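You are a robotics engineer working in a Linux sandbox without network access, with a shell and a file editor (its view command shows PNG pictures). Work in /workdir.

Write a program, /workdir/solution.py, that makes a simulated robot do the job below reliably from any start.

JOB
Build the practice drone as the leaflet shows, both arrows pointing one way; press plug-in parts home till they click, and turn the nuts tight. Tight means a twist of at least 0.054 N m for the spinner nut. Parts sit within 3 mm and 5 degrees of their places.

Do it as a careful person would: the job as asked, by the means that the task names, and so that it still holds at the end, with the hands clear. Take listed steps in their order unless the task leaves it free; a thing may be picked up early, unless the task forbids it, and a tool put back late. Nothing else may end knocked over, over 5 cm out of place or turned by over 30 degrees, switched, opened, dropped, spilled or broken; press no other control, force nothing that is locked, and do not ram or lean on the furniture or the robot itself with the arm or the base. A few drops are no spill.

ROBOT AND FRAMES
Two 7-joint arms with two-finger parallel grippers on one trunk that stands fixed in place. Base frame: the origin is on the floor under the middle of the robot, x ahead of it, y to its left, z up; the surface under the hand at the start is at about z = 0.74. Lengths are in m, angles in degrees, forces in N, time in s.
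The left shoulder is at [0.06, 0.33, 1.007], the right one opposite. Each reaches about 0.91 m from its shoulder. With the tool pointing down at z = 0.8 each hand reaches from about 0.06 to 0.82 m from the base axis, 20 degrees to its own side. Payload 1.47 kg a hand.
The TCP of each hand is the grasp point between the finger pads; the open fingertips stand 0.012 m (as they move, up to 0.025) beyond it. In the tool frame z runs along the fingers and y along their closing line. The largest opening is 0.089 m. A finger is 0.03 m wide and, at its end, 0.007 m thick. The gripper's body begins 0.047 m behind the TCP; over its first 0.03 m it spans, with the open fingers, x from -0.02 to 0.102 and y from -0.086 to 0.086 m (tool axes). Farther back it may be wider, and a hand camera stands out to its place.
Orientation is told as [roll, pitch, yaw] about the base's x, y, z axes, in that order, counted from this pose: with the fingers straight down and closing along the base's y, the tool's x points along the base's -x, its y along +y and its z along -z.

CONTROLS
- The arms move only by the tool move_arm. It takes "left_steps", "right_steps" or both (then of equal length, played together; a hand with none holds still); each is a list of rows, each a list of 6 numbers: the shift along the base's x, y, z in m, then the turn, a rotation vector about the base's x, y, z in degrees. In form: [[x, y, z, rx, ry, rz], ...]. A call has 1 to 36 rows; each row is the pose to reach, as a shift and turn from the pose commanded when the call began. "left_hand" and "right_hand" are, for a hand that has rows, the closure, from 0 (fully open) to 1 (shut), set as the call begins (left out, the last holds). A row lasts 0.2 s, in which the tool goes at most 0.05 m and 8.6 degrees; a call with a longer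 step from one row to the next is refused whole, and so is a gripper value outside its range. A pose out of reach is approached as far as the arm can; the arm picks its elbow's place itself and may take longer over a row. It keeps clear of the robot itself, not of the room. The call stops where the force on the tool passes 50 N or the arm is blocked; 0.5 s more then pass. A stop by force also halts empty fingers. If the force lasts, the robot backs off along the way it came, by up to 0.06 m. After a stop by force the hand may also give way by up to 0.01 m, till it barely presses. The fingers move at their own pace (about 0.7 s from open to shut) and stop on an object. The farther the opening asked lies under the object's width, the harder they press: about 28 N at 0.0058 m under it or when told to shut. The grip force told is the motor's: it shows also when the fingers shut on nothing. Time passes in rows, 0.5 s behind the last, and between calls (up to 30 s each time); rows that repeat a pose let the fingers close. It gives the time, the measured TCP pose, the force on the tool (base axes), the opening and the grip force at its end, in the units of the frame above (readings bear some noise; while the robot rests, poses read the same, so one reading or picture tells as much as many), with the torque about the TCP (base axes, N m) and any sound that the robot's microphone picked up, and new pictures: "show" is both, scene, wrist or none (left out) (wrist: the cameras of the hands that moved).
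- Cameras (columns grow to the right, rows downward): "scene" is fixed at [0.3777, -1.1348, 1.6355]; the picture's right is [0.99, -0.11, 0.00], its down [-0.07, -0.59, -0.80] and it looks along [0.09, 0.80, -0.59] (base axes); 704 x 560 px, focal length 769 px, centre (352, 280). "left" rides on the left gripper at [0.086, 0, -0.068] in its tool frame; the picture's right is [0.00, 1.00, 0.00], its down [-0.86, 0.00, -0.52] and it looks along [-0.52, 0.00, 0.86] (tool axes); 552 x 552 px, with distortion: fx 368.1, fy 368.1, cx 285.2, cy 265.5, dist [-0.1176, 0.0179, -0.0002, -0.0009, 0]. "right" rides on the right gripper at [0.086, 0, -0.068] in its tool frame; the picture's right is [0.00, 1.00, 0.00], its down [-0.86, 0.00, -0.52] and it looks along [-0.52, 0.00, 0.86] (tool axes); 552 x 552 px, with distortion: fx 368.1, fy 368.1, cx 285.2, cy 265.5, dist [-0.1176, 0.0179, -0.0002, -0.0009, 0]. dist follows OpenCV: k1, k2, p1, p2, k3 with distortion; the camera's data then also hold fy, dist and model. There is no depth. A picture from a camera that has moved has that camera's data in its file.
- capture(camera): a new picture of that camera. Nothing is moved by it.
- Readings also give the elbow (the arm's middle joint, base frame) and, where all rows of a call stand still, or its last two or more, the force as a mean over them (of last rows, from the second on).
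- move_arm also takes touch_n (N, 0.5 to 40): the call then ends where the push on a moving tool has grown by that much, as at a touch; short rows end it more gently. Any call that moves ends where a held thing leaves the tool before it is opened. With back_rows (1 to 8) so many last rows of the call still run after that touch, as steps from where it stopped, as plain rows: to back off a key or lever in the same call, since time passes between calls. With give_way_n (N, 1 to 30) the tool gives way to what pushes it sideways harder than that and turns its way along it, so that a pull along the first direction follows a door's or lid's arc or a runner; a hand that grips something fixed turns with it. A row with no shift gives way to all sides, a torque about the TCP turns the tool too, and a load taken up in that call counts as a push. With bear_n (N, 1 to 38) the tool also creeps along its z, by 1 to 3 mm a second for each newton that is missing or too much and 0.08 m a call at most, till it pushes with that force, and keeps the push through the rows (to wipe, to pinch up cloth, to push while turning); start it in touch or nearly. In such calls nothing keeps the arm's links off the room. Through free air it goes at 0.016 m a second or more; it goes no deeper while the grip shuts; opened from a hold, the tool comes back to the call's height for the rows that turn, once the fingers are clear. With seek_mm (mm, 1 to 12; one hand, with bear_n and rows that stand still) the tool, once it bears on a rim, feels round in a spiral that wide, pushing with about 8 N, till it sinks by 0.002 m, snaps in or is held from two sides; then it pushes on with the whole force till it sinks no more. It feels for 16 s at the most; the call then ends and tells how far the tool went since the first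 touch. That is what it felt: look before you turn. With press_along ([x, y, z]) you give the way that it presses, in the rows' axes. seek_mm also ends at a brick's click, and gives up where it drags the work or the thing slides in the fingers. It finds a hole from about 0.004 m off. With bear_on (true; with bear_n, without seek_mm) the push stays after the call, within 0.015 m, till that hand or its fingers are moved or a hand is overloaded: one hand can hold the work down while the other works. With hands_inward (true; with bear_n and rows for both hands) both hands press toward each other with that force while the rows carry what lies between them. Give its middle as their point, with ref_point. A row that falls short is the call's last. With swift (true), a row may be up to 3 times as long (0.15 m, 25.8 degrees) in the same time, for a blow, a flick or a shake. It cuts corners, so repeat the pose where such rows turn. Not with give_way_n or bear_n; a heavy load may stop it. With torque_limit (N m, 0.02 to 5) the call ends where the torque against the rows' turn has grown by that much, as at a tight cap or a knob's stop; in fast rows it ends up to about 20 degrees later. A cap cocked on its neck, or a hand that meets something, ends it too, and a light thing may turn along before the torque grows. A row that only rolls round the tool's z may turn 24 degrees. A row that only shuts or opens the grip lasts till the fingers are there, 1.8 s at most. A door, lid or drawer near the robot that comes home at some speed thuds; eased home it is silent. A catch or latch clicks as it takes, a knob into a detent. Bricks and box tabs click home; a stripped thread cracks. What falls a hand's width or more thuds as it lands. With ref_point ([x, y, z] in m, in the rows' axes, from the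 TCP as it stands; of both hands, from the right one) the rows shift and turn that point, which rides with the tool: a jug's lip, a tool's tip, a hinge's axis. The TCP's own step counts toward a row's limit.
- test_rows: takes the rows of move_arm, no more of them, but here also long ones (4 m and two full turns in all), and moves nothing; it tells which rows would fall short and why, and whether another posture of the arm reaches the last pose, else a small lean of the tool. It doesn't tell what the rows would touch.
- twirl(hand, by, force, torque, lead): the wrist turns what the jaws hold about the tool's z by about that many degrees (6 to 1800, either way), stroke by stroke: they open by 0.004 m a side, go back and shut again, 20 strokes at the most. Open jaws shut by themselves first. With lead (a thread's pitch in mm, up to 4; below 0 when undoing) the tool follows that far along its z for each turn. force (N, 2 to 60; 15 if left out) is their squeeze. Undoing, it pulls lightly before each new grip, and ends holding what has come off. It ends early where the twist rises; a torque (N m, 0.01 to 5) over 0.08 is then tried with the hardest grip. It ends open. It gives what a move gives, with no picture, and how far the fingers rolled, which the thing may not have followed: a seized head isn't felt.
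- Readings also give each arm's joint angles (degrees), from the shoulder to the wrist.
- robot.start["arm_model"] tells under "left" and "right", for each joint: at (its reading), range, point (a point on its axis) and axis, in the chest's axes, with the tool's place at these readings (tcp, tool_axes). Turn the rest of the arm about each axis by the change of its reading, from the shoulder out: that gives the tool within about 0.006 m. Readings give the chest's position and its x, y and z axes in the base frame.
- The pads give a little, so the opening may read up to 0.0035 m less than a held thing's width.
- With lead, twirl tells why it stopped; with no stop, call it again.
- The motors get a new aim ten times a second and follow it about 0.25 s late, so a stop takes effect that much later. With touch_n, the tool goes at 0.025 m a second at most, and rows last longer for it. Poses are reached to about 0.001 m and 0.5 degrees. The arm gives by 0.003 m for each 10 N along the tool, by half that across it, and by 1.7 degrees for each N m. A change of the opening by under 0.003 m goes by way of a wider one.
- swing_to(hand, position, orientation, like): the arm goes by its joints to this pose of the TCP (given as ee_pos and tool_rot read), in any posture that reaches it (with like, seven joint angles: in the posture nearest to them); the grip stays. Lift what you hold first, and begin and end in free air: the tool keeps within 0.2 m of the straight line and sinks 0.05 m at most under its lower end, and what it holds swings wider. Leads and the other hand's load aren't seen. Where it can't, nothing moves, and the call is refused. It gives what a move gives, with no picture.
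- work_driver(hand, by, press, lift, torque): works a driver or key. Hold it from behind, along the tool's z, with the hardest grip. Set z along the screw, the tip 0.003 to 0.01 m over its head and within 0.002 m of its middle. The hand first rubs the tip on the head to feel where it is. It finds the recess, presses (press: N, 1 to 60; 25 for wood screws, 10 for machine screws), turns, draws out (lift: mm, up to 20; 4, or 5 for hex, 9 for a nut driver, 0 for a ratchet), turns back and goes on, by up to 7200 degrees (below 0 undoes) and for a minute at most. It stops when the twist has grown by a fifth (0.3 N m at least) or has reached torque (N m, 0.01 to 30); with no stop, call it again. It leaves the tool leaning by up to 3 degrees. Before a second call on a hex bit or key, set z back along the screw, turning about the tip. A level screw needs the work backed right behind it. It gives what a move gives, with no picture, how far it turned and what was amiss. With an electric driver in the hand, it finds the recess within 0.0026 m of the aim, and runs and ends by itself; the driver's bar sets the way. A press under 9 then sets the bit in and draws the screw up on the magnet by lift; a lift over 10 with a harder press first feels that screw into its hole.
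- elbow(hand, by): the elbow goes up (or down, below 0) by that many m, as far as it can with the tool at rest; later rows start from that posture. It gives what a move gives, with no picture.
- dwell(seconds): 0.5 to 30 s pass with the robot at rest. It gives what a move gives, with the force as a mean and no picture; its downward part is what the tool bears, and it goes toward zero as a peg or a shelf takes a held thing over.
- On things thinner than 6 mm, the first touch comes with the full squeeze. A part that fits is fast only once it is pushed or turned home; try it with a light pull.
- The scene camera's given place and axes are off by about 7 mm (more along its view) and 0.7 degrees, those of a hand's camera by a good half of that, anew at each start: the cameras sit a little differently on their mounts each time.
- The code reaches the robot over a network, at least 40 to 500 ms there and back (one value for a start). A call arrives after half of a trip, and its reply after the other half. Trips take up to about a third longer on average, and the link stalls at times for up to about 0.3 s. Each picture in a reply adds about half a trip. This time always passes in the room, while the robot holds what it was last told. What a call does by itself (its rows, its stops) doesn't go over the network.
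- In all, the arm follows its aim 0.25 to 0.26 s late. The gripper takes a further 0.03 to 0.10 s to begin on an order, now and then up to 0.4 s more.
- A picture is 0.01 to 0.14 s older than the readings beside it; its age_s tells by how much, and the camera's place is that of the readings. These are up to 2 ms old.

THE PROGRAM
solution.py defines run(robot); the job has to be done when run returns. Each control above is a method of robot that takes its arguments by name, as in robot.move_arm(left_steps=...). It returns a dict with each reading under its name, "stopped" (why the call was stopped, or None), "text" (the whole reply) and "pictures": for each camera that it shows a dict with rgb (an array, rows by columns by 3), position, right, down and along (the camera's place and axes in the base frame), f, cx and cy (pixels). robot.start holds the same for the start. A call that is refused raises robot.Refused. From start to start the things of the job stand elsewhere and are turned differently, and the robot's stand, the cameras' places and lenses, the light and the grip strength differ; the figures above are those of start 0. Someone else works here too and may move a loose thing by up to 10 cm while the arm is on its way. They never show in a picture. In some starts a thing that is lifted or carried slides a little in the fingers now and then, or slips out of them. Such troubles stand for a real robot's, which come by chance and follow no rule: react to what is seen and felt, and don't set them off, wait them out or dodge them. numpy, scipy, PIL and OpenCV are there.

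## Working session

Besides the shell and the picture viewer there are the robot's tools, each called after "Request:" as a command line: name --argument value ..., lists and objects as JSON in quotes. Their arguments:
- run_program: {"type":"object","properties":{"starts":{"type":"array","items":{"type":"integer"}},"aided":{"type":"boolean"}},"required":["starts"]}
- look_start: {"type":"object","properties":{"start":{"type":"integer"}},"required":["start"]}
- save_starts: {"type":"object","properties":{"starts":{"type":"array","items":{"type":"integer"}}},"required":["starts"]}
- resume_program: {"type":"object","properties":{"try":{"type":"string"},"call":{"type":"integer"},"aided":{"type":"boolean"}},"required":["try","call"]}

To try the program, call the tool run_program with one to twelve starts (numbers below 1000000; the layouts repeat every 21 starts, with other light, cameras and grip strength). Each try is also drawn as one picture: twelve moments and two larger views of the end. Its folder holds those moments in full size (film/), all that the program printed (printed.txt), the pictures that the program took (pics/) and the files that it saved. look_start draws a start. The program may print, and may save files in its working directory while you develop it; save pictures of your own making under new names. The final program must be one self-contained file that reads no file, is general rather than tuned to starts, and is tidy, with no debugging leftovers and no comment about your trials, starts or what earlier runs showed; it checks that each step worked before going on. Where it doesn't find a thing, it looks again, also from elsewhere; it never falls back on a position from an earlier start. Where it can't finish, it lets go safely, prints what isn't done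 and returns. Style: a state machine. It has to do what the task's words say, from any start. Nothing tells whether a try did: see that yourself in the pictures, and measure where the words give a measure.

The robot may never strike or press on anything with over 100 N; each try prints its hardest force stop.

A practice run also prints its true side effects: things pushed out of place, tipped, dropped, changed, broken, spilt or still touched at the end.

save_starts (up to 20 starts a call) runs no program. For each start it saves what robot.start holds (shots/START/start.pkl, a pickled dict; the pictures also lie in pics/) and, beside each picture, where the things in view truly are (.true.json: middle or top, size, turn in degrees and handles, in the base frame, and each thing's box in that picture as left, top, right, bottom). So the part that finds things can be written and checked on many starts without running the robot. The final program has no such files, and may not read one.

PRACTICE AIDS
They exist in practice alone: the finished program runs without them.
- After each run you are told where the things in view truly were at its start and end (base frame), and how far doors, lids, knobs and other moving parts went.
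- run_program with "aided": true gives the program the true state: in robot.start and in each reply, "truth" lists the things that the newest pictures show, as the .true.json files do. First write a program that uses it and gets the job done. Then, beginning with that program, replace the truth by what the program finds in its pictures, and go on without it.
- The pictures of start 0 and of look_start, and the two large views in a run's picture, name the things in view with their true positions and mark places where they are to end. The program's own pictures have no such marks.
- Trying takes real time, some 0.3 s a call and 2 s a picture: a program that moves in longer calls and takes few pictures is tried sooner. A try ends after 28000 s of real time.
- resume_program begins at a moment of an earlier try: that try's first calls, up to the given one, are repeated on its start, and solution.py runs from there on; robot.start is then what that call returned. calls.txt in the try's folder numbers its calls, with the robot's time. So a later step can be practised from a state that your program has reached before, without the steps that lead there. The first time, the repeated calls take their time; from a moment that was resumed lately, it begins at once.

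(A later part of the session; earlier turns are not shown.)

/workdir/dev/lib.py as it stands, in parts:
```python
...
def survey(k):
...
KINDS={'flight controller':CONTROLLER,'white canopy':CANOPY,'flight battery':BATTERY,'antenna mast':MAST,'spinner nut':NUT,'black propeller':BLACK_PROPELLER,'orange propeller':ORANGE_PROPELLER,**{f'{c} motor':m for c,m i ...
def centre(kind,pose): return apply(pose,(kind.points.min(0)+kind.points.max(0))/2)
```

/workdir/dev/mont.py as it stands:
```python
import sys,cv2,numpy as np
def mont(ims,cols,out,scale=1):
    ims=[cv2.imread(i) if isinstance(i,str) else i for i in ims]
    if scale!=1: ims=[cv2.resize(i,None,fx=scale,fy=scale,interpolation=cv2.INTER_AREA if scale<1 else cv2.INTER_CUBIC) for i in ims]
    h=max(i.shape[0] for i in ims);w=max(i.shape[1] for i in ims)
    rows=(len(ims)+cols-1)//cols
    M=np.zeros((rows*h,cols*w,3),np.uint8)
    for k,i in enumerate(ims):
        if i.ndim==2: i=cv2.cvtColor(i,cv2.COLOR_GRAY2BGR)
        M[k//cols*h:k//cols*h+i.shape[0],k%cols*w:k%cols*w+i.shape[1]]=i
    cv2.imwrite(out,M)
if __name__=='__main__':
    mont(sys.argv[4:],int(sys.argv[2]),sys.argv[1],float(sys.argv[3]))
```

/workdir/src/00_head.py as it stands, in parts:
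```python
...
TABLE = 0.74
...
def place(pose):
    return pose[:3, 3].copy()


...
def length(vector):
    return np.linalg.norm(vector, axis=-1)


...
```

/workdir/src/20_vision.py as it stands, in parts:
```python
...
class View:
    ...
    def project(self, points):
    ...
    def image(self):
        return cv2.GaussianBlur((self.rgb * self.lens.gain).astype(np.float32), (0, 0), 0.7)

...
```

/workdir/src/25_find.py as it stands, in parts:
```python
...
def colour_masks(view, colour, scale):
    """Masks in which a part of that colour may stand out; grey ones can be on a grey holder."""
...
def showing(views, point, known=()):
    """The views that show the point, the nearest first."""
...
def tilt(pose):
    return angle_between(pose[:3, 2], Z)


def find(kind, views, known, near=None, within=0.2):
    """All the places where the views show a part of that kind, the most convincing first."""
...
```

```bash
cd /workdir && cat src/40_arm.py dev/lib.py dev/s1.py dev/t1.py
```

```text
# ---------------------------------------------------------------- the arms

class Blocked(Exception):
    """A move did not get where it should."""


class Kinematics:
    """Inverse kinematics with the elbow up, for many poses at once."""

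    def __init__(self, model, chest):
        self.at = np.array(model["at"], float)
        self.limits = np.array(model["range"], float)
        self.points = np.array(model["point"]) + chest
        self.axes = unit(np.array(model["axis"], float))
        self.tcp = np.array(model["tcp"]) + chest
        self.tool = np.array(model["tool_axes"]).T
        self.shoulder = self.points[1]

    def forward(self, joints):
        count = len(joints)
        spin, offset = np.tile(np.eye(3), (count, 1, 1)), np.zeros((count, 3))
        axes, points = [], []
        for i in range(7):
            axis, point = spin @ self.axes[i], spin @ self.points[i] + offset
            angle = np.radians(joints[:, i, None] - self.at[i])
            joint = Rotation.from_rotvec(axis * angle).as_matrix()
            spin = joint @ spin
            offset = np.einsum("nij,nj->ni", joint, offset - point) + point
            axes.append(axis)
            points.append(point)
        tcp = spin @ self.tcp + offset
        axes, points = np.array(axes), np.array(points)
        jacobian = np.concatenate([np.cross(axes, tcp - points), 0.3 * axes], axis=2)
        return tcp, spin @ self.tool, jacobian.transpose(1, 2, 0)

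    def solve(self, poses):
        """Joint angles for the poses, and whether each is well within reach."""
        poses = np.array(poses).reshape(-1, 4, 4)
        sign = np.sign(self.axes[0, 2])
        azimuth = bearing((poses[:, :3, 3] - self.shoulder).T)
        joints = np.tile([0.0, 20, 0, 100, 0, 60, 0], (len(poses), 1))
        joints[:, 0] = sign * azimuth
        joints[:, 6] = sign * wrap(azimuth - bearing(poses[:, :3, 1].T) - 90)
        for _ in range(25):
            tcp, tool, jacobian = self.forward(joints)
            twist = Rotation.from_matrix(poses[:, :3, :3] @ tool.transpose(0, 2, 1))
            error = np.c_[poses[:, :3, 3] - tcp, 0.3 * twist.as_rotvec()]
            jacobian[:, :, 2] = 0
            across = jacobian.transpose(0, 2, 1)
            step = across @ np.linalg.solve(jacobian @ across + 1e-4 * np.eye(6), error[..., None])
            joints += np.clip(np.degrees(step[..., 0]), -15, 15)
        joints[:, 6] = wrap(joints[:, 6])
        inside = (joints > self.limits[:, 0] + 8) & (joints < self.limits[:, 1] - 8)
        return joints, (length(error) < 0.3 * MM) & inside.all(axis=1) & (joints[:, 3] > BENT_ELBOW)


BENT_ELBOW = 45


class Arm:
    """One arm. Rows count from the commanded pose, so that pose is kept in aim."""

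    def __init__(self, robot, hand, sounds):
        self.robot, self.hand, self.sounds = robot, hand, sounds
        self.kinematics = Kinematics(robot.start["arm_model"][hand], np.array(robot.start["chest position"]))
        self.shoulder = self.kinematics.shoulder
        self.side = np.sign(self.shoulder[1])
        self.lens = Lens()
        self.reply = robot.start
        self.aim = self.pose

    def read(self, name):
        return np.array(self.reply[f"{self.hand}_{name}"], float)

    @property
    def pose(self):
        pose = shift(self.read("ee_pos"))
        pose[:3, :3] = Rotation.from_euler("xyz", self.read("tool_rot"), degrees=True).as_matrix()
        return pose @ turn(Y * 180)

    @property
    def opening(self):
        return float(self.read("grip_width"))

    def reaches(self, poses):
        return self.kinematics.solve(poses)[1]

    def azimuth(self, point):
        return bearing(point - self.shoulder)

    def call(self, control, **arguments):
        self.reply = getattr(self.robot, control)(**arguments)
        for heard in re.findall(r"heard: (.*)", self.reply["text"]):
            self.sounds.extend(re.findall(r"snap|click|pop|crack|thud", heard))
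        return self.reply["stopped"]

    def play(self, rows, opening=None, **options):
        if opening is not None:
            options[f"{self.hand}_hand"] = float(np.clip(1 - opening / OPEN, 0, 1))
        options[f"{self.hand}_steps"] = np.array(rows, float).tolist()
        return self.call("move_arm", **options)

    def stay(self, rows=1, **options):
        return self.play(np.zeros((rows, 6)), **options)

    def look(self):
        self.stay(show="wrist")
        return View(self.reply["pictures"][self.hand], self.lens, self.opening)

    def follow(self, poses, **options):
        """Goes through the poses, one a row. Tells why it stopped, if it did."""
        for first in range(0, len(poses), 20):
            batch = poses[first:first + 20]
            stopped = self.play([step_between(self.aim, pose) for pose in batch], **options)
            self.aim = self.pose if stopped else batch[-1]
            if stopped:
                return stopped
        return None

    def glide(self, goal, fast=30 * MM, slow=3 * MM, **options):
        """A straight move that eases in and out, turning the way the wrist allows."""
        start = self.aim
        joints = self.kinematics.solve([start, goal])[0]
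        heading = np.sign(self.kinematics.axes[0, 2]) * (joints[:, 0] - joints[:, 6])
        about_z = bearing(goal[:3, 1]) - bearing(start[:3, 1])
        about_z += 360 * np.round((heading[1] - heading[0] - about_z) / 360)
        rest = step_between(start, moved_to(turn(-Z * about_z) @ goal, place(goal)))
        span = max(length(rest[:3]), (abs(about_z) + length(rest[3:])) / 8 * fast, 0.1 * MM)
        steps = []
        while sum(steps) < span:
            steps.insert(len(steps) // 2, min(fast, slow * 1.5 ** max(0, len(steps) // 2 - 1)))
        poses = []
        for share in np.cumsum(steps) / sum(steps):
            pose = nudged(start, rest * share)
            poses.append(nudged(pose, np.r_[0, 0, 0, Z * about_z * share]))
        return self.follow(poses, **options)

    def swing(self, goal):
        angles = Rotation.from_matrix((goal @ turn(Y * 180))[:3, :3]).as_euler("xyz", degrees=True)
        limits = self.kinematics.limits
        like = np.clip(self.kinematics.solve(goal)[0][0], limits[:, 0] + 3, limits[:, 1] - 3)
        try:
            stopped = self.call("swing_to", hand=self.hand, position=place(goal).tolist(),
                                orientation=angles.tolist(), like=like.tolist())
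        except self.robot.Refused as refusal:
            raise Blocked(str(refusal)) from refusal
        self.aim = self.pose if stopped else goal
        if stopped:
            raise Blocked(stopped)


import glob,os,sys,pickle,time,types
sys.path.insert(0,'/workdir/dev')
exec(''.join(open(f).read() for f in sorted(glob.glob('/workdir/src/*.py'))))
from mont import mont
np.set_printoptions(suppress=True,linewidth=220)
def old(files,lenses):
    out=[]
    for f in files:
        d=pickle.load(open(f,'rb'));p=d['pic'];r=d['read']
        h=d.get('hand') or ('left' if np.linalg.norm(p['position']-r['left_ee_pos'])<0.13 else 'right')
        v=View(p,lenses[h],r[h+'_grip_width']);v.hand=h;v.name=f;v.truth=r.get('truth');out.append(v)
    return out
def draw(v,solids,pose,others=(),size=380,reach=3,pad=15):
    e=match_edges(v,solids,pose,reach,others);uv=v.project(apply(pose,e.points))
    al=np.clip(v.project(apply(pose,corners(solids))),0,552)
    c=(al.min(0)+al.max(0))/2;r=(al.max(0)-al.min(0)).max()/2+pad;k=size/2/r
    im=cv2.warpAffine(np.clip(v.rgb*v.lens.gain*1.2,0,255).astype(np.uint8)[:,:,::-1].copy(),np.array([[k,0,size/2-k*c[0]],[0,k,size/2-k*c[1]]]),(size,size),flags=cv2.INTER_CUBIC)
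    m=np.full(len(uv),9.);m[e.found]=abs(misses(e,pose))
    for q,mm in zip(uv,m): cv2.circle(im,tuple(int(x) for x in np.round(((q-c)*k+size/2))),1,(0,255,0) if mm<1.1 else (0,0,255),-1)
    return im
def fitdims(make,P,groups,fixed=(),lenses=(),reaches=(6,4,3,2,2),sig=3):
    names=[k for k in P if k not in fixed];x=np.zeros(len(names)+3*len(groups)+7*len(lenses));n=len(names)
    e0=[l.error.copy() for l in lenses];P=dict(P)
    def mk(d): return make(types.SimpleNamespace(**{**P,**{k:P[k]+v*(.03 if k=='tw' else 1) for k,v in zip(names,d)}}))
    def poses(x):
        for i,l in enumerate(lenses): l.error=e0[i]+x[n+3*len(groups)+7*i:][:7]*[1,1,1,1,1,1,0]
        return [nudged(g[1],np.r_[x[n+3*i:n+3*i+2]*MM,0,0,0,x[n+3*i+2]]) for i,g in enumerate(groups)]
    for reach in reaches:
        S=mk(x[:n]);Ps=poses(x);M=[(i,match_edges(v,S,Ps[i],reach)) for i,g in enumerate(groups) for v in g[0]]
        SS=[mk(x[:n]+.02*np.eye(n)[k]) for k in range(n)];J=[]
        D=[np.array([(lambda d:d*(length(d)<1e-4)[:,None])(T[j].points[length(s.points[:,None]-T[j].points).argmin(1)]-s.points) for T in SS])/.02 for j,s in enumerate(S)]
        for i,e in M:
            pts=e.points[e.found];nr=e.normals[e.found];A=[];B=[];DA=[];DB=[]
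            for j,s in enumerate(S):
                r=cv2.convexHull(np.clip(e.view.project(apply(Ps[i],s.points)),-900,1400).astype(np.float32),returnPoints=False)[:,0];q=np.roll(r,-1)
                A.append(s.points[r]);B.append(s.points[q]);DA.append(D[j][:,r]);DB.append(D[j][:,q])
            A=np.concatenate(A);B=np.concatenate(B);DA=np.concatenate(DA,1);DB=np.concatenate(DB,1)
            f=np.clip(((pts[:,None]-A)*(B-A)).sum(2)/(length(B-A)**2+1e-15),0,1);k=length(pts[:,None]-A-f[...,None]*(B-A)).argmin(1);f=f[np.arange(len(k)),k][:,None]
            d=DA[:,k]*(1-f)+DB[:,k]*f
            J.append((((e.view.project(apply(Ps[i],pts+d*.1))-e.view.project(apply(Ps[i],pts)))*nr).sum(2)*10).T)
        J=np.concatenate(J);x0=x.copy()
        def res(x):
            Ps=poses(x);return np.r_[np.concatenate([misses(e,Ps[i]) for i,e in M])+J@(x[:n]-x0[:n]),x/sig*.3]
        r=least_squares(res,x,loss='cauchy',f_scale=reach/4,max_nfev=12);x=r.x
    print('n',len(r.fun),'med',np.median(abs(r.fun)).round(2),'in',(abs(r.fun)<1.1).sum()/sum(len(e.points) for i,e in M))
    out={**P,**{k:round(P[k]+v*(.03 if k=='tw' else 1),2) for k,v in zip(names,x)}}
    print(' '.join(f'{k}={v}' for k,v in out.items()),x[n:].round(2))
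    return mk(x[:n]),poses(x)
def tp(x,y,z,yaw): return shift([x,y,z])@turn(Z*yaw)
def survey(k):
    d=pickle.load(open(glob.glob(f'/workdir/runs/01[34]_start{k}/survey.pkl')[0],'rb'))
    L={h:Lens() for h in HANDS};vs=[]
    for v in d['views']:
        w=View(v['pic'],L[v['hand']],v['read'][v['hand']+'_grip_width']);w.hand=v['hand'];w.name=v['name'];vs.append(w)
    for h in HANDS: L[h].balance([v for v in vs if v.hand==h])
    f=f'/workdir/tmp/cal_{k}.pkl';F=None
    if os.path.exists(f):
        F,e=pickle.load(open(f,'rb'))
        for h in HANDS: L[h].error=e[h]
    return d,L,vs,F
KINDS={'flight controller':CONTROLLER,'white canopy':CANOPY,'flight battery':BATTERY,'antenna mast':MAST,'spinner nut':NUT,'black propeller':BLACK_PROPELLER,'orange propeller':ORANGE_PROPELLER,**{f'{c} motor':m for c,m in MOTORS.items()}}
def centre(kind,pose): return apply(pose,(kind.points.min(0)+kind.points.max(0))/2)
import pickle,time
MOUNT = shift([0.0865, 0, -0.068]) @ turn(Z * 90) @ turn(X * -31.15)
class Lens: pass
class View:
    def __init__(s,*a): pass
def over(target,distance,heading,lean):
    pose=tool_pose([0,0,0],heading,lean)
    return moved_to(pose,np.array(target)-apply(pose@MOUNT,Z*distance))
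def run(robot):
    t0=time.time()
    arms={h:Arm(robot,h,[]) for h in HANDS};out=[];truth={}
    def shot(a,name):
        a.look();o=a.reply;pic=o['pictures'][a.hand]
        out.append(dict(name=name,hand=a.hand,pic=pic,aim=a.aim,read={k:v for k,v in o.items() if k!='pictures'}))
        for t in o['truth']: truth[t['name'],tuple(np.round(t['centre'],2))]=t
    def go(a,p,name):
        if not a.reaches(p)[0]: print('unreach',name,a.kinematics.solve(p)[0].round())
        try: a.swing(p);shot(a,name)
        except Blocked as e: print(name,e)
    def park(a): a.swing(tool_pose([.33,.6*a.side,1.05],45*a.side))
    for a in arms.values(): park(a)
    for a in arms.values():
        s=a.side
        for x,y,d,hd,l in [(.47,.53,.34,0,31),(.70,.52,.42,0,31),(.72,.31,.42,0,31),(.47,.32,.34,0,31),(.47,.11,.34,0,31),(.70,.10,.42,0,31)]:
            go(a,over([x,y*s,TABLE],d,hd,l),'survey')
        for y in (.18,.45): go(a,over([.58,y*s,TABLE],.42,-90*s,-5),'survey')
        F=[t for t in truth.values() if 'frame' in t['name']][0];c=np.array(F['centre'])
        for hd,z in ((-110,.95),(-60,.87),(0,.95),(60,.87),(110,.95)):
            p=np.r_[c[:2],z];az=a.azimuth(p)
            while not a.reaches(tool_pose(p,az+hd))[0]: p[:2]-=unit((p-a.shoulder)[:2])*.02
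            go(a,tool_pose(p,az+hd),'cal')
        park(a)
    pickle.dump(dict(views=out,truth=list(truth.values()),start={k:v for k,v in robot.start.items() if k!='pictures'}),open('survey.pkl','wb'))
    print(time.time()-t0)
from lib import *
for k in map(int,sys.argv[1:]):
    if os.path.exists(f'tmp/cal_{k}.pkl'): os.remove(f'tmp/cal_{k}.pkl')
    d,L,vs,_=survey(k);t=time.time();T=[t for t in d['truth'] if 'frame' in t['name']][0]
    F=find_frame([v for v in vs if v.name=='survey']);t1=time.time()
    r=calibrate(vs,F)
    print(k,((place(F)-T['centre'])[:2]*1e3).round(),((place(r.pose)-T['centre'])[:2]*1e3).round(1),round(wrap(bearing(r.pose[:3,0])-T['yaw']),1),round(r.score,2),[L[h].error.round(2) for h in HANDS],round(t1-t,1),round(time.time()-t1,1))
    pickle.dump((r.pose,{h:L[h].error for h in HANDS}),open(f'tmp/cal_{k}.pkl','wb'))
```

```bash
cd /workdir && cat dev/mont.py; cat > dev/t2.py <<'EOF'
from lib import *
for k in map(int,sys.argv[1:]):
    d,L,vs,F=survey(k)
    print('==',k)
    if k==21:
        for t in d['truth']: print({a:b for a,b in t.items() if a in('name','centre','size','yaw','tilt')})
    known=[Seen(FRAME.solids,F)]
    for name,kind in KINDS.items():
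        t=time.time();fs=find(kind,vs,known);T=[t for t in d['truth'] if t['name'].startswith(name)]
        s=''
        used=set()
        for f in fs:
            c=centre(kind,f.pose);dd=[length(c-t['centre']) for t in T];i=int(np.argmin(dd)) if dd else -1
            if dd and dd[i]<.015: used.add(i);s+=f' [{f.score:.2f} {((c-T[i]["centre"])*1e3).round(1)} t{tilt(f.pose):.0f}]'
            else: s+=f' FALSE({f.score:.2f} {c.round(3)} t{tilt(f.pose):.0f} n{f.count})'
        for i,tt in enumerate(T):
            if i not in used: s+=f' MISS({tt["centre"]})'
        print(f'{name:18s} {time.time()-t:.1f}s',s)
EOF
python dev/t2.py 21 22
```

```text
import sys,cv2,numpy as np
def mont(ims,cols,out,scale=1):
    ims=[cv2.imread(i) if isinstance(i,str) else i for i in ims]
    if scale!=1: ims=[cv2.resize(i,None,fx=scale,fy=scale,interpolation=cv2.INTER_AREA if scale<1 else cv2.INTER_CUBIC) for i in ims]
    h=max(i.shape[0] for i in ims);w=max(i.shape[1] for i in ims)
    rows=(len(ims)+cols-1)//cols
    M=np.zeros((rows*h,cols*w,3),np.uint8)
    for k,i in enumerate(ims):
        if i.ndim==2: i=cv2.cvtColor(i,cv2.COLOR_GRAY2BGR)
        M[k//cols*h:k//cols*h+i.shape[0],k%cols*w:k%cols*w+i.shape[1]]=i
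    cv2.imwrite(out,M)
if __name__=='__main__':
    mont(sys.argv[4:],int(sys.argv[2]),sys.argv[1],float(sys.argv[3]))
== 21
{'name': 'practice drone frame', 'centre': [0.551, 0.032, 0.761], 'size': [0.248, 0.243, 0.042], 'yaw': 179.0, 'tilt': 0}
{'name': 'black propeller', 'centre': [0.612, 0.5, 0.761], 'size': [0.17, 0.018, 0.009], 'yaw': 15.0, 'tilt': 0}
{'name': 'orange propeller', 'centre': [0.639, 0.395, 0.761], 'size': [0.17, 0.018, 0.009], 'yaw': 15.0, 'tilt': 0}
{'name': 'black propeller', 'centre': [0.626, 0.448, 0.761], 'size': [0.17, 0.018, 0.009], 'yaw': 15.0, 'tilt': 0}
{'name': 'orange propeller', 'centre': [0.653, 0.343, 0.761], 'size': [0.17, 0.018, 0.009], 'yaw': 15.0, 'tilt': 0}
{'name': 'red motor', 'centre': [0.35, 0.47, 0.763], 'size': [0.028, 0.028, 0.046], 'yaw': -163.0, 'tilt': 0}
{'name': 'green motor', 'centre': [0.46, 0.542, 0.763], 'size': [0.028, 0.028, 0.046], 'yaw': -59.0, 'tilt': 0}
{'name': 'blue motor', 'centre': [0.602, 0.261, 0.763], 'size': [0.028, 0.028, 0.046], 'yaw': -10.0, 'tilt': 0}
{'name': 'yellow motor', 'centre': [0.399, 0.606, 0.763], 'size': [0.028, 0.028, 0.046], 'yaw': -96.0, 'tilt': 0}
{'name': 'spinner nut', 'centre': [0.392, -0.101, 0.751], 'size': [0.016, 0.016, 0.022], 'yaw': 153.0, 'tilt': 0}
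{'name': 'spinner nut', 'centre': [0.401, 0.048, 0.751], 'size': [0.016, 0.016, 0.022], 'yaw': -93.0, 'tilt': 0}
{'name': 'spinner nut', 'centre': [0.365, -0.371, 0.751], 'size': [0.016, 0.016, 0.022], 'yaw': -77.0, 'tilt': 0}
{'name': 'spinner nut', 'centre': [0.475, -0.283, 0.759], 'size': [0.016, 0.016, 0.022], 'yaw': 132.0, 'tilt': 0}
{'name': 'flight controller', 'centre': [0.409, -0.439, 0.749], 'size': [0.036, 0.036, 0.017], 'yaw': -69.0, 'tilt': 0}
{'name': 'white canopy', 'centre': [0.736, -0.418, 0.753], 'size': [0.048, 0.058, 0.026], 'yaw': -136.0, 'tilt': 0}
{'name': 'flight battery', 'centre': [0.604, -0.191, 0.752], 'size': [0.035, 0.072, 0.024], 'yaw': 95.0, 'tilt': 0}
flight controller  1.3s  [0.85 [ 0.3 -0.  -0. ] t0]
white canopy       24.1s  [0.90 [0.6 0.  1.3] t0] FALSE(0.55 [0.56  0.761 0.764] t90 n58) FALSE(0.54 [0.988 0.226 0.769] t90 n26) FALSE(0.54 [ 0.304 -0.493  0.753] t180 n108) FALSE(0.51 [0.308 0.499 0.754] t180 n105) FALSE(0.51 [0.31  0.573 0.759] t180 n129) FALSE(0.50 [0.971 0.056 0.773] t90 n66) FALSE(0.46 [0.429 0.432 0.752] t180 n219)
flight battery     0.6s  [0.89 [0.4 0.2 0.4] t0]
antenna mast       5.9s  FALSE(1.00 [ 0.416 -0.306  0.779] t0 n235)
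spinner nut        30.4s  [0.92 [ 0.5 -0.3  0.4] t0] [0.78 [-0.9 -0.1 -0.4] t0] [0.74 [ 0.8  0.1 -0.7] t0] [0.69 [ 0.8 -0.   0.6] t0] FALSE(0.61 [0.426 0.306 0.75 ] t90 n72) FALSE(0.57 [0.427 0.465 0.757] t0 n56) FALSE(0.56 [0.427 0.357 0.753] t90 n72) FALSE(0.54 [0.996 0.257 0.75 ] t90 n28) FALSE(0.53 [0.426 0.412 0.76 ] t0 n58) FALSE(0.53 [ 0.501 -0.228  0.747] t90 n76) FALSE(0.52 [0.916 0.026 0.754] t90 n44) FALSE(0.51 [0.628 0.376 0.754] t90 n68) FALSE(0.51 [ 0.405 -0.438  0.758] t90 n69) FALSE(0.50 [ 0.421 -0.31   0.747] t90 n74) FALSE(0.50 [0.923 0.081 0.76 ] t90 n44) FALSE(0.49 [0.623 0.476 0.751] t90 n65) FALSE(0.48 [0.972 0.034 0.757] t0 n27) FALSE(0.48 [ 0.328 -0.039  0.745] t90 n67) FALSE(0.47 [0.939 0.096 0.752] t90 n43)
black propeller    2.7s  FALSE(0.47 [ 0.472 -0.723  0.745] t0 n105) MISS([0.612, 0.5, 0.761]) MISS([0.626, 0.448, 0.761])
orange propeller   0.7s  [0.98 [-0.8  0.1  0. ] t0] [0.46 [  1.4   6.4 -10.5] t0]
red motor          0.6s  [0.82 [-0.1 -0.1 -0.4] t0]
green motor        1.8s  [0.88 [-0.2 -0.1 -0.5] t0]
blue motor         0.8s  [0.88 [-0.2 -0.2 -0.7] t0]
yellow motor       1.4s  [0.88 [ 0.3  0.5 -0.5] t0]
== 22
flight controller  1.2s  [0.92 [ 0.8 -0.5 -0.7] t0]
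white canopy       23.6s  [1.00 [0.4 0.3 0.1] t0] FALSE(0.67 [ 0.321 -0.793  0.764] t90 n21) FALSE(0.60 [0.321 0.795 0.764] t90 n25) FALSE(0.53 [ 0.326 -0.334  0.792] t90 n104) FALSE(0.48 [1.021 0.022 0.769] t90 n27) FALSE(0.45 [ 0.249 -0.212  0.763] t180 n121)
flight battery     0.5s  [0.95 [ 0.5  0.7 -0.2] t0]
antenna mast       4.4s  [1.00 [-0.  -0.   0.7] t0]
spinner nut        23.0s  [0.85 [ 0.5  0.  -0.5] t0] [0.69 [3.7 2.2 1.6] t0] FALSE(0.60 [0.426 0.508 0.751] t90 n67) [0.59 [ 0.4  0.5 -0.8] t0] FALSE(0.58 [0.426 0.458 0.76 ] t0 n60) FALSE(0.57 [ 0.453 -0.085  0.751] t90 n68) FALSE(0.56 [0.427 0.567 0.754] t90 n66) FALSE(0.55 [ 0.596 -0.12   0.758] t0 n65) FALSE(0.54 [0.428 0.405 0.757] t90 n72) FALSE(0.51 [ 0.451 -0.197  0.748] t90 n63) FALSE(0.51 [0.595 0.459 0.748] t90 n69) FALSE(0.51 [0.648 0.421 0.752] t90 n71) FALSE(0.48 [ 0.867 -0.109  0.748] t90 n56) FALSE(0.48 [0.615 0.413 0.755] t90 n71) FALSE(0.47 [0.578 0.592 0.747] t0 n57) FALSE(0.47 [0.397 0.02  0.758] t90 n81) FALSE(0.46 [0.591 0.479 0.744] t90 n65) FALSE(0.45 [0.646 0.445 0.75 ] t0 n66) MISS([0.575, -0.317, 0.751])
black propeller    2.2s  [0.89 [-0.   0.3 -0.3] t0] [0.50 [ 4.1  1.3 -9.8] t0]
orange propeller   0.7s  [0.99 [-0.2 -0.  -0.1] t0] [0.96 [-0.2 -0.2 -0.1] t0]
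red motor          0.6s  [0.79 [-0.6  0.2  0.2] t0]
green motor        1.6s  [0.77 [-0.2  0.2 -0. ] t0]
blue motor         0.8s  [0.93 [-0.3 -0.1 -0.4] t0]
yellow motor       1.3s  [0.90 [-0.5 -0.3  0.1] t0]
```

View /workdir/start0/pics/000_scene.png

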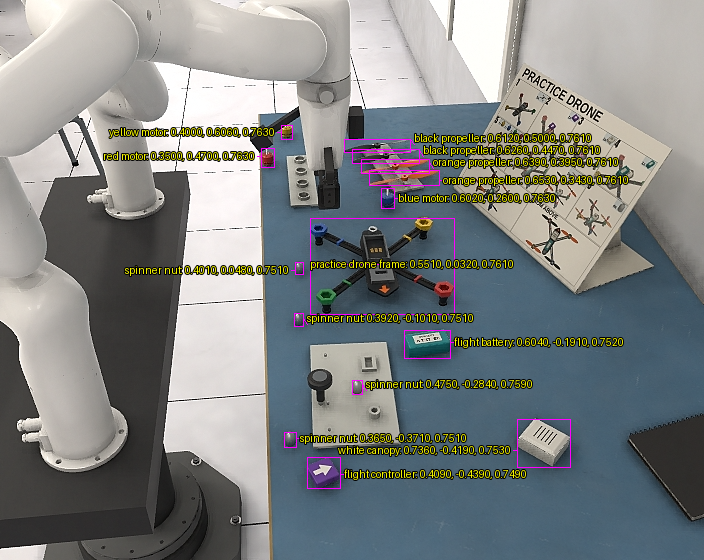

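```bash
cd /workdir && cat > dev/v1.py <<'EOF'
from lib import *
k=int(sys.argv[1]);idx=list(map(int,sys.argv[2:]))
d,L,vs,F=survey(k)
mont([np.clip(vs[i].rgb*vs[i].lens.gain,0,255).astype(np.uint8)[:,:,::-1] for i in idx],3,'tmp/a.png')
EOF
python dev/v1.py 21 0 1 2 13 16 17
```

```text
(no output)
```

View /workdir/tmp/a.png

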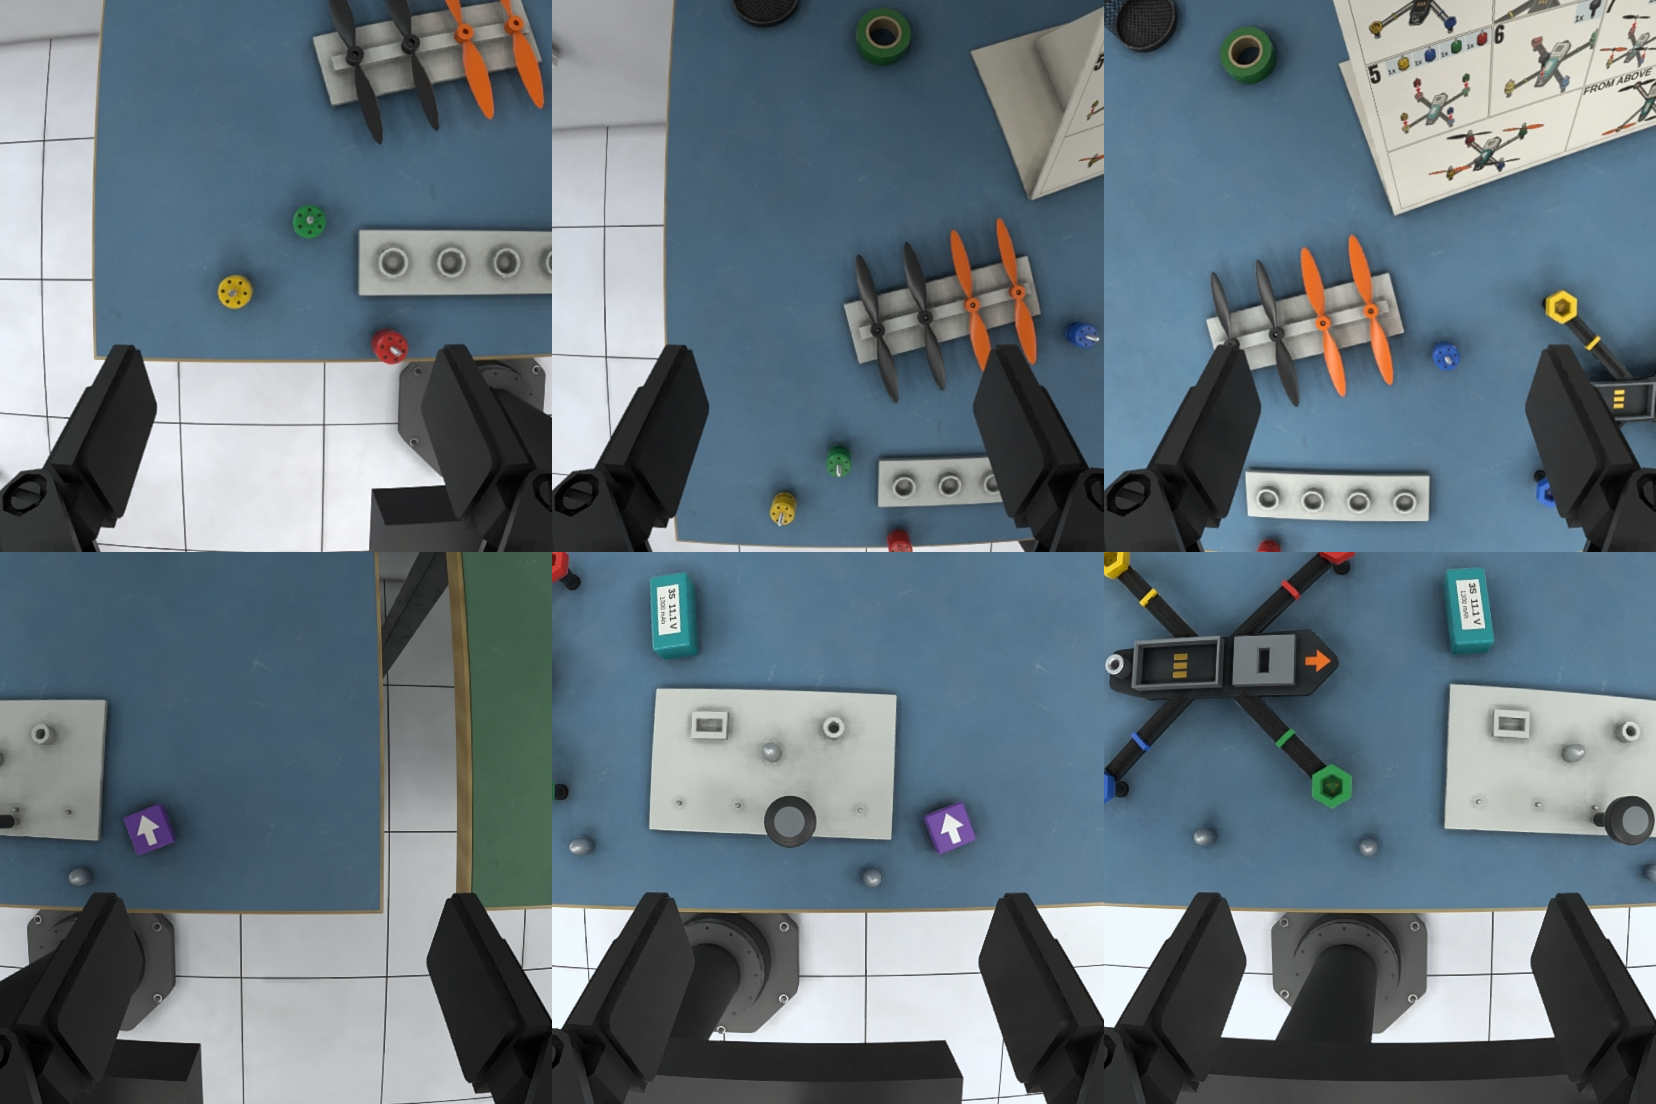

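```bash
cd /workdir && cat > dev/v2.py <<'EOF'
from lib import *
k=int(sys.argv[1]);col=sys.argv[2];idx=list(map(int,sys.argv[3:]))
d,L,vs,F=survey(k);ims=[]
for i in idx:
    v=vs[i];ms=colour_masks(v,col,v.focal[0]/(place(v.camera)[2]-TABLE))
    ims+=[np.clip(v.rgb*v.lens.gain,0,255).astype(np.uint8)[:,:,::-1]]+[m*255 for m in ms]
mont(ims,len(ms)+1,'tmp/a.png',.6)
EOF
python dev/v2.py 22 metal 14 15 16 19; cp tmp/a.png tmp/b.png; python dev/v2.py 21 black 1 2 6 7
```

```text
(no output)
```

View /workdir/tmp/a.png

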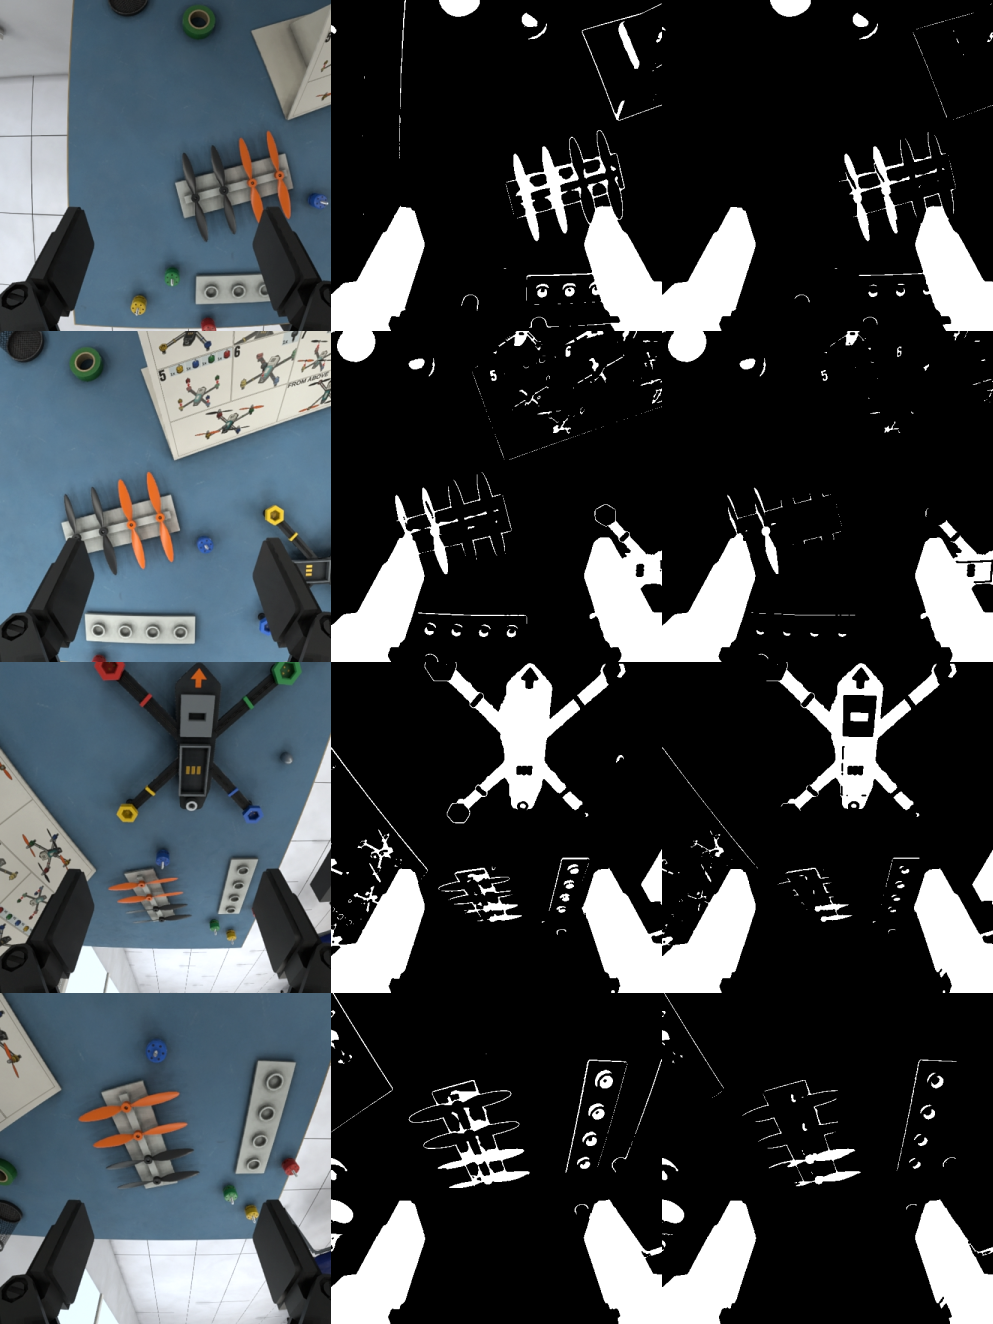

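View /workdir/tmp/b.png

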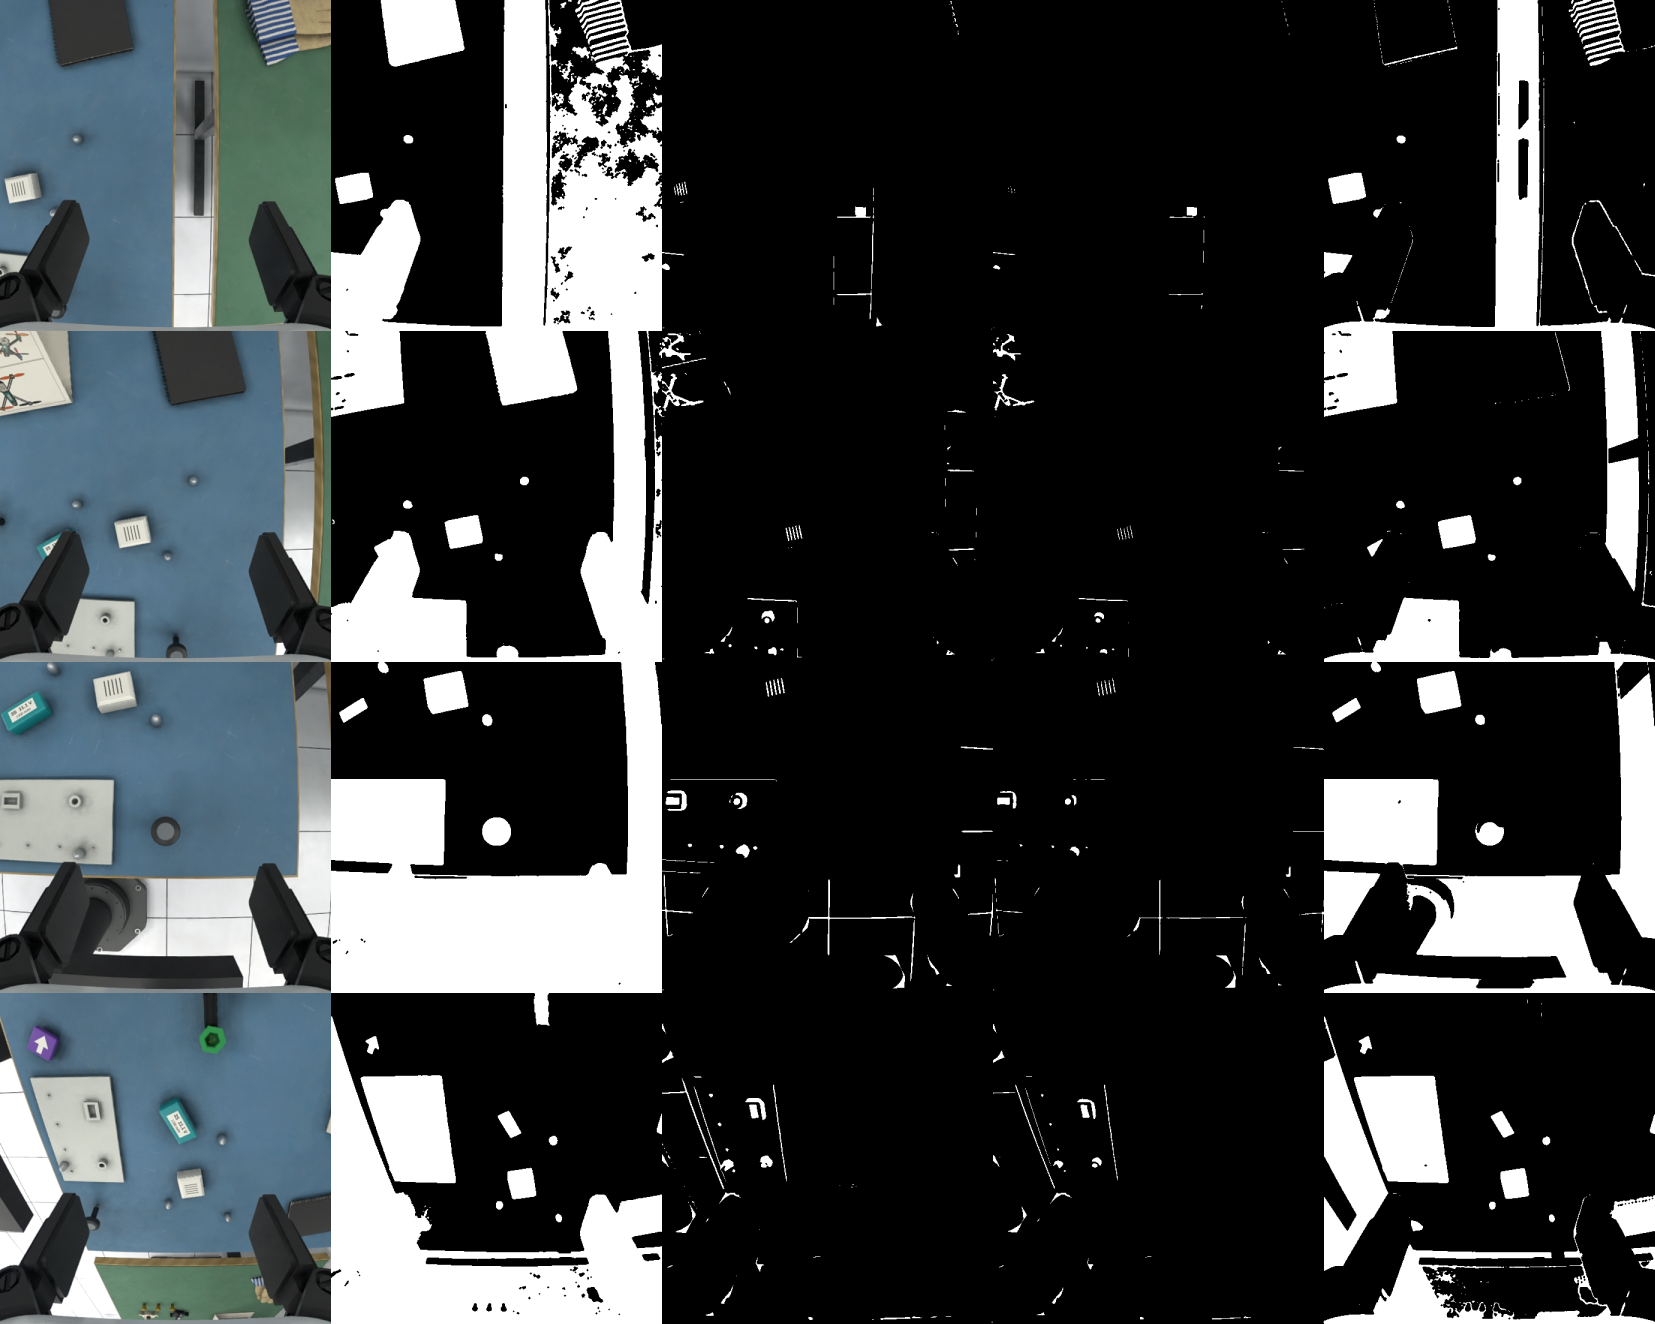

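```bash
cd /workdir && cat > dev/v3.py <<'EOF'
from lib import *
ims=[]
for k in range(21,36):
    d,L,vs,F=survey(k)
    for t in d['truth']:
        if 'nut' in t['name'] and (t['centre'][2]>.755 or t['tilt']>5 or k in(22,)):
            c=np.array(t['centre']);sh=showing(vs,c,[Seen(FRAME.solids,F)])[:4]
            for j in range(4):
                if j>=len(sh): ims.append(np.zeros((100,100,3),np.uint8));continue
                v=sh[j];p=v.project(c);r=.022*368/length(place(v.camera)-c);kk=50/r
                im=cv2.warpAffine(np.clip(v.rgb*v.lens.gain,0,255).astype(np.uint8)[:,:,::-1].copy(),np.array([[kk,0,50-kk*p[0]],[0,kk,50-kk*p[1]]]),(100,100),flags=cv2.INTER_CUBIC)
                if j==0: cv2.putText(im,f'{k}',(0,10),0,.4,(0,0,255))
                ims.append(im)
print(len(ims)//4)
mont(ims,16,'tmp/a.png')
EOF
python dev/v3.py
```

```text
9
```

View /workdir/tmp/a.png

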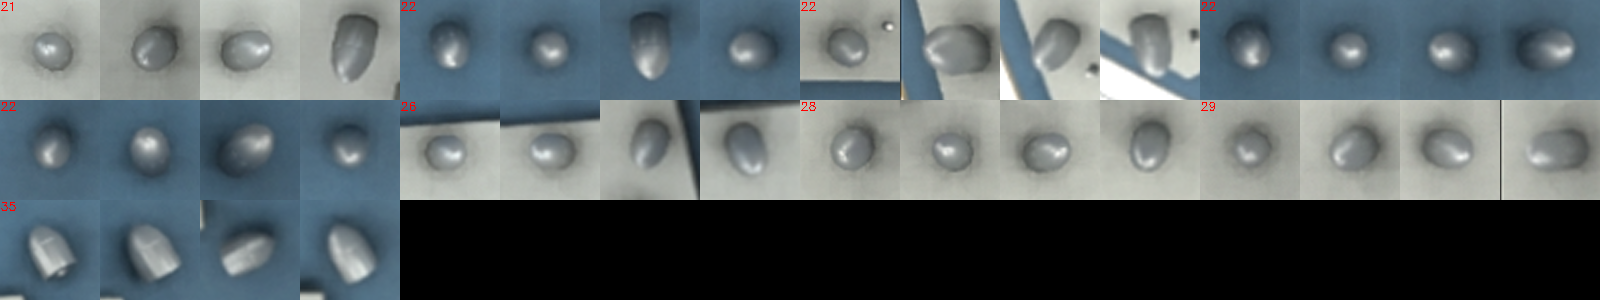

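```bash
cd /workdir && cat > dev/v4.py <<'EOF'
from lib import *
ims=[]
for k in (21,22,26,28,29,35):
    d,L,vs,F=survey(k)
    for t in d['truth']:
        if 'nut' in t['name'] and (t['centre'][2]>.755 or t['tilt']>5):
            c=np.array(t['centre']);sh=showing(vs,c,[Seen(FRAME.solids,F)])[:3]
            for v in sh:
                p=v.project(c);r=.07*368/length(place(v.camera)-c);kk=125/r
                M=np.array([[kk,0,125-kk*p[0]],[0,kk,125-kk*p[1]]])
                im=cv2.warpAffine(np.clip(v.rgb*v.lens.gain,0,255).astype(np.uint8)[:,:,::-1].copy(),M,(250,250),flags=cv2.INTER_CUBIC)
                b=np.log((v.image[...,2]+1)/(v.image[...,0]+1))
                bb=cv2.warpAffine(b,M,(250,250))
                print(k,bb[120:130,120:130].mean().round(3),np.median(bb[v.rgb.max()*0+95:155,95:155]).round(3),end=' | ')
                ims+=[im,cv2.applyColorMap(np.clip((bb+.15)/.7*255,0,255).astype(np.uint8),cv2.COLORMAP_TURBO)]
mont(ims,6,'tmp/a.png')
EOF
python dev/v4.py
```

```text
21 0.036 -0.009 | 21 0.056 -0.011 | 21 0.04 -0.008 | 22 0.028 -0.027 | 22 0.025 0.014 | 22 0.03 0.019 | 26 0.077 -0.006 | 26 0.06 -0.004 | 26 0.085 -0.007 | 28 0.031 -0.033 | 28 0.013 -0.031 | 28 0.016 -0.033 | 29 0.024 -0.029 | 29 0.04 -0.028 | 29 0.025 -0.028 | 35 0.049 0.471 | 35 0.036 0.445 | 35 0.046 0.433 | 
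```

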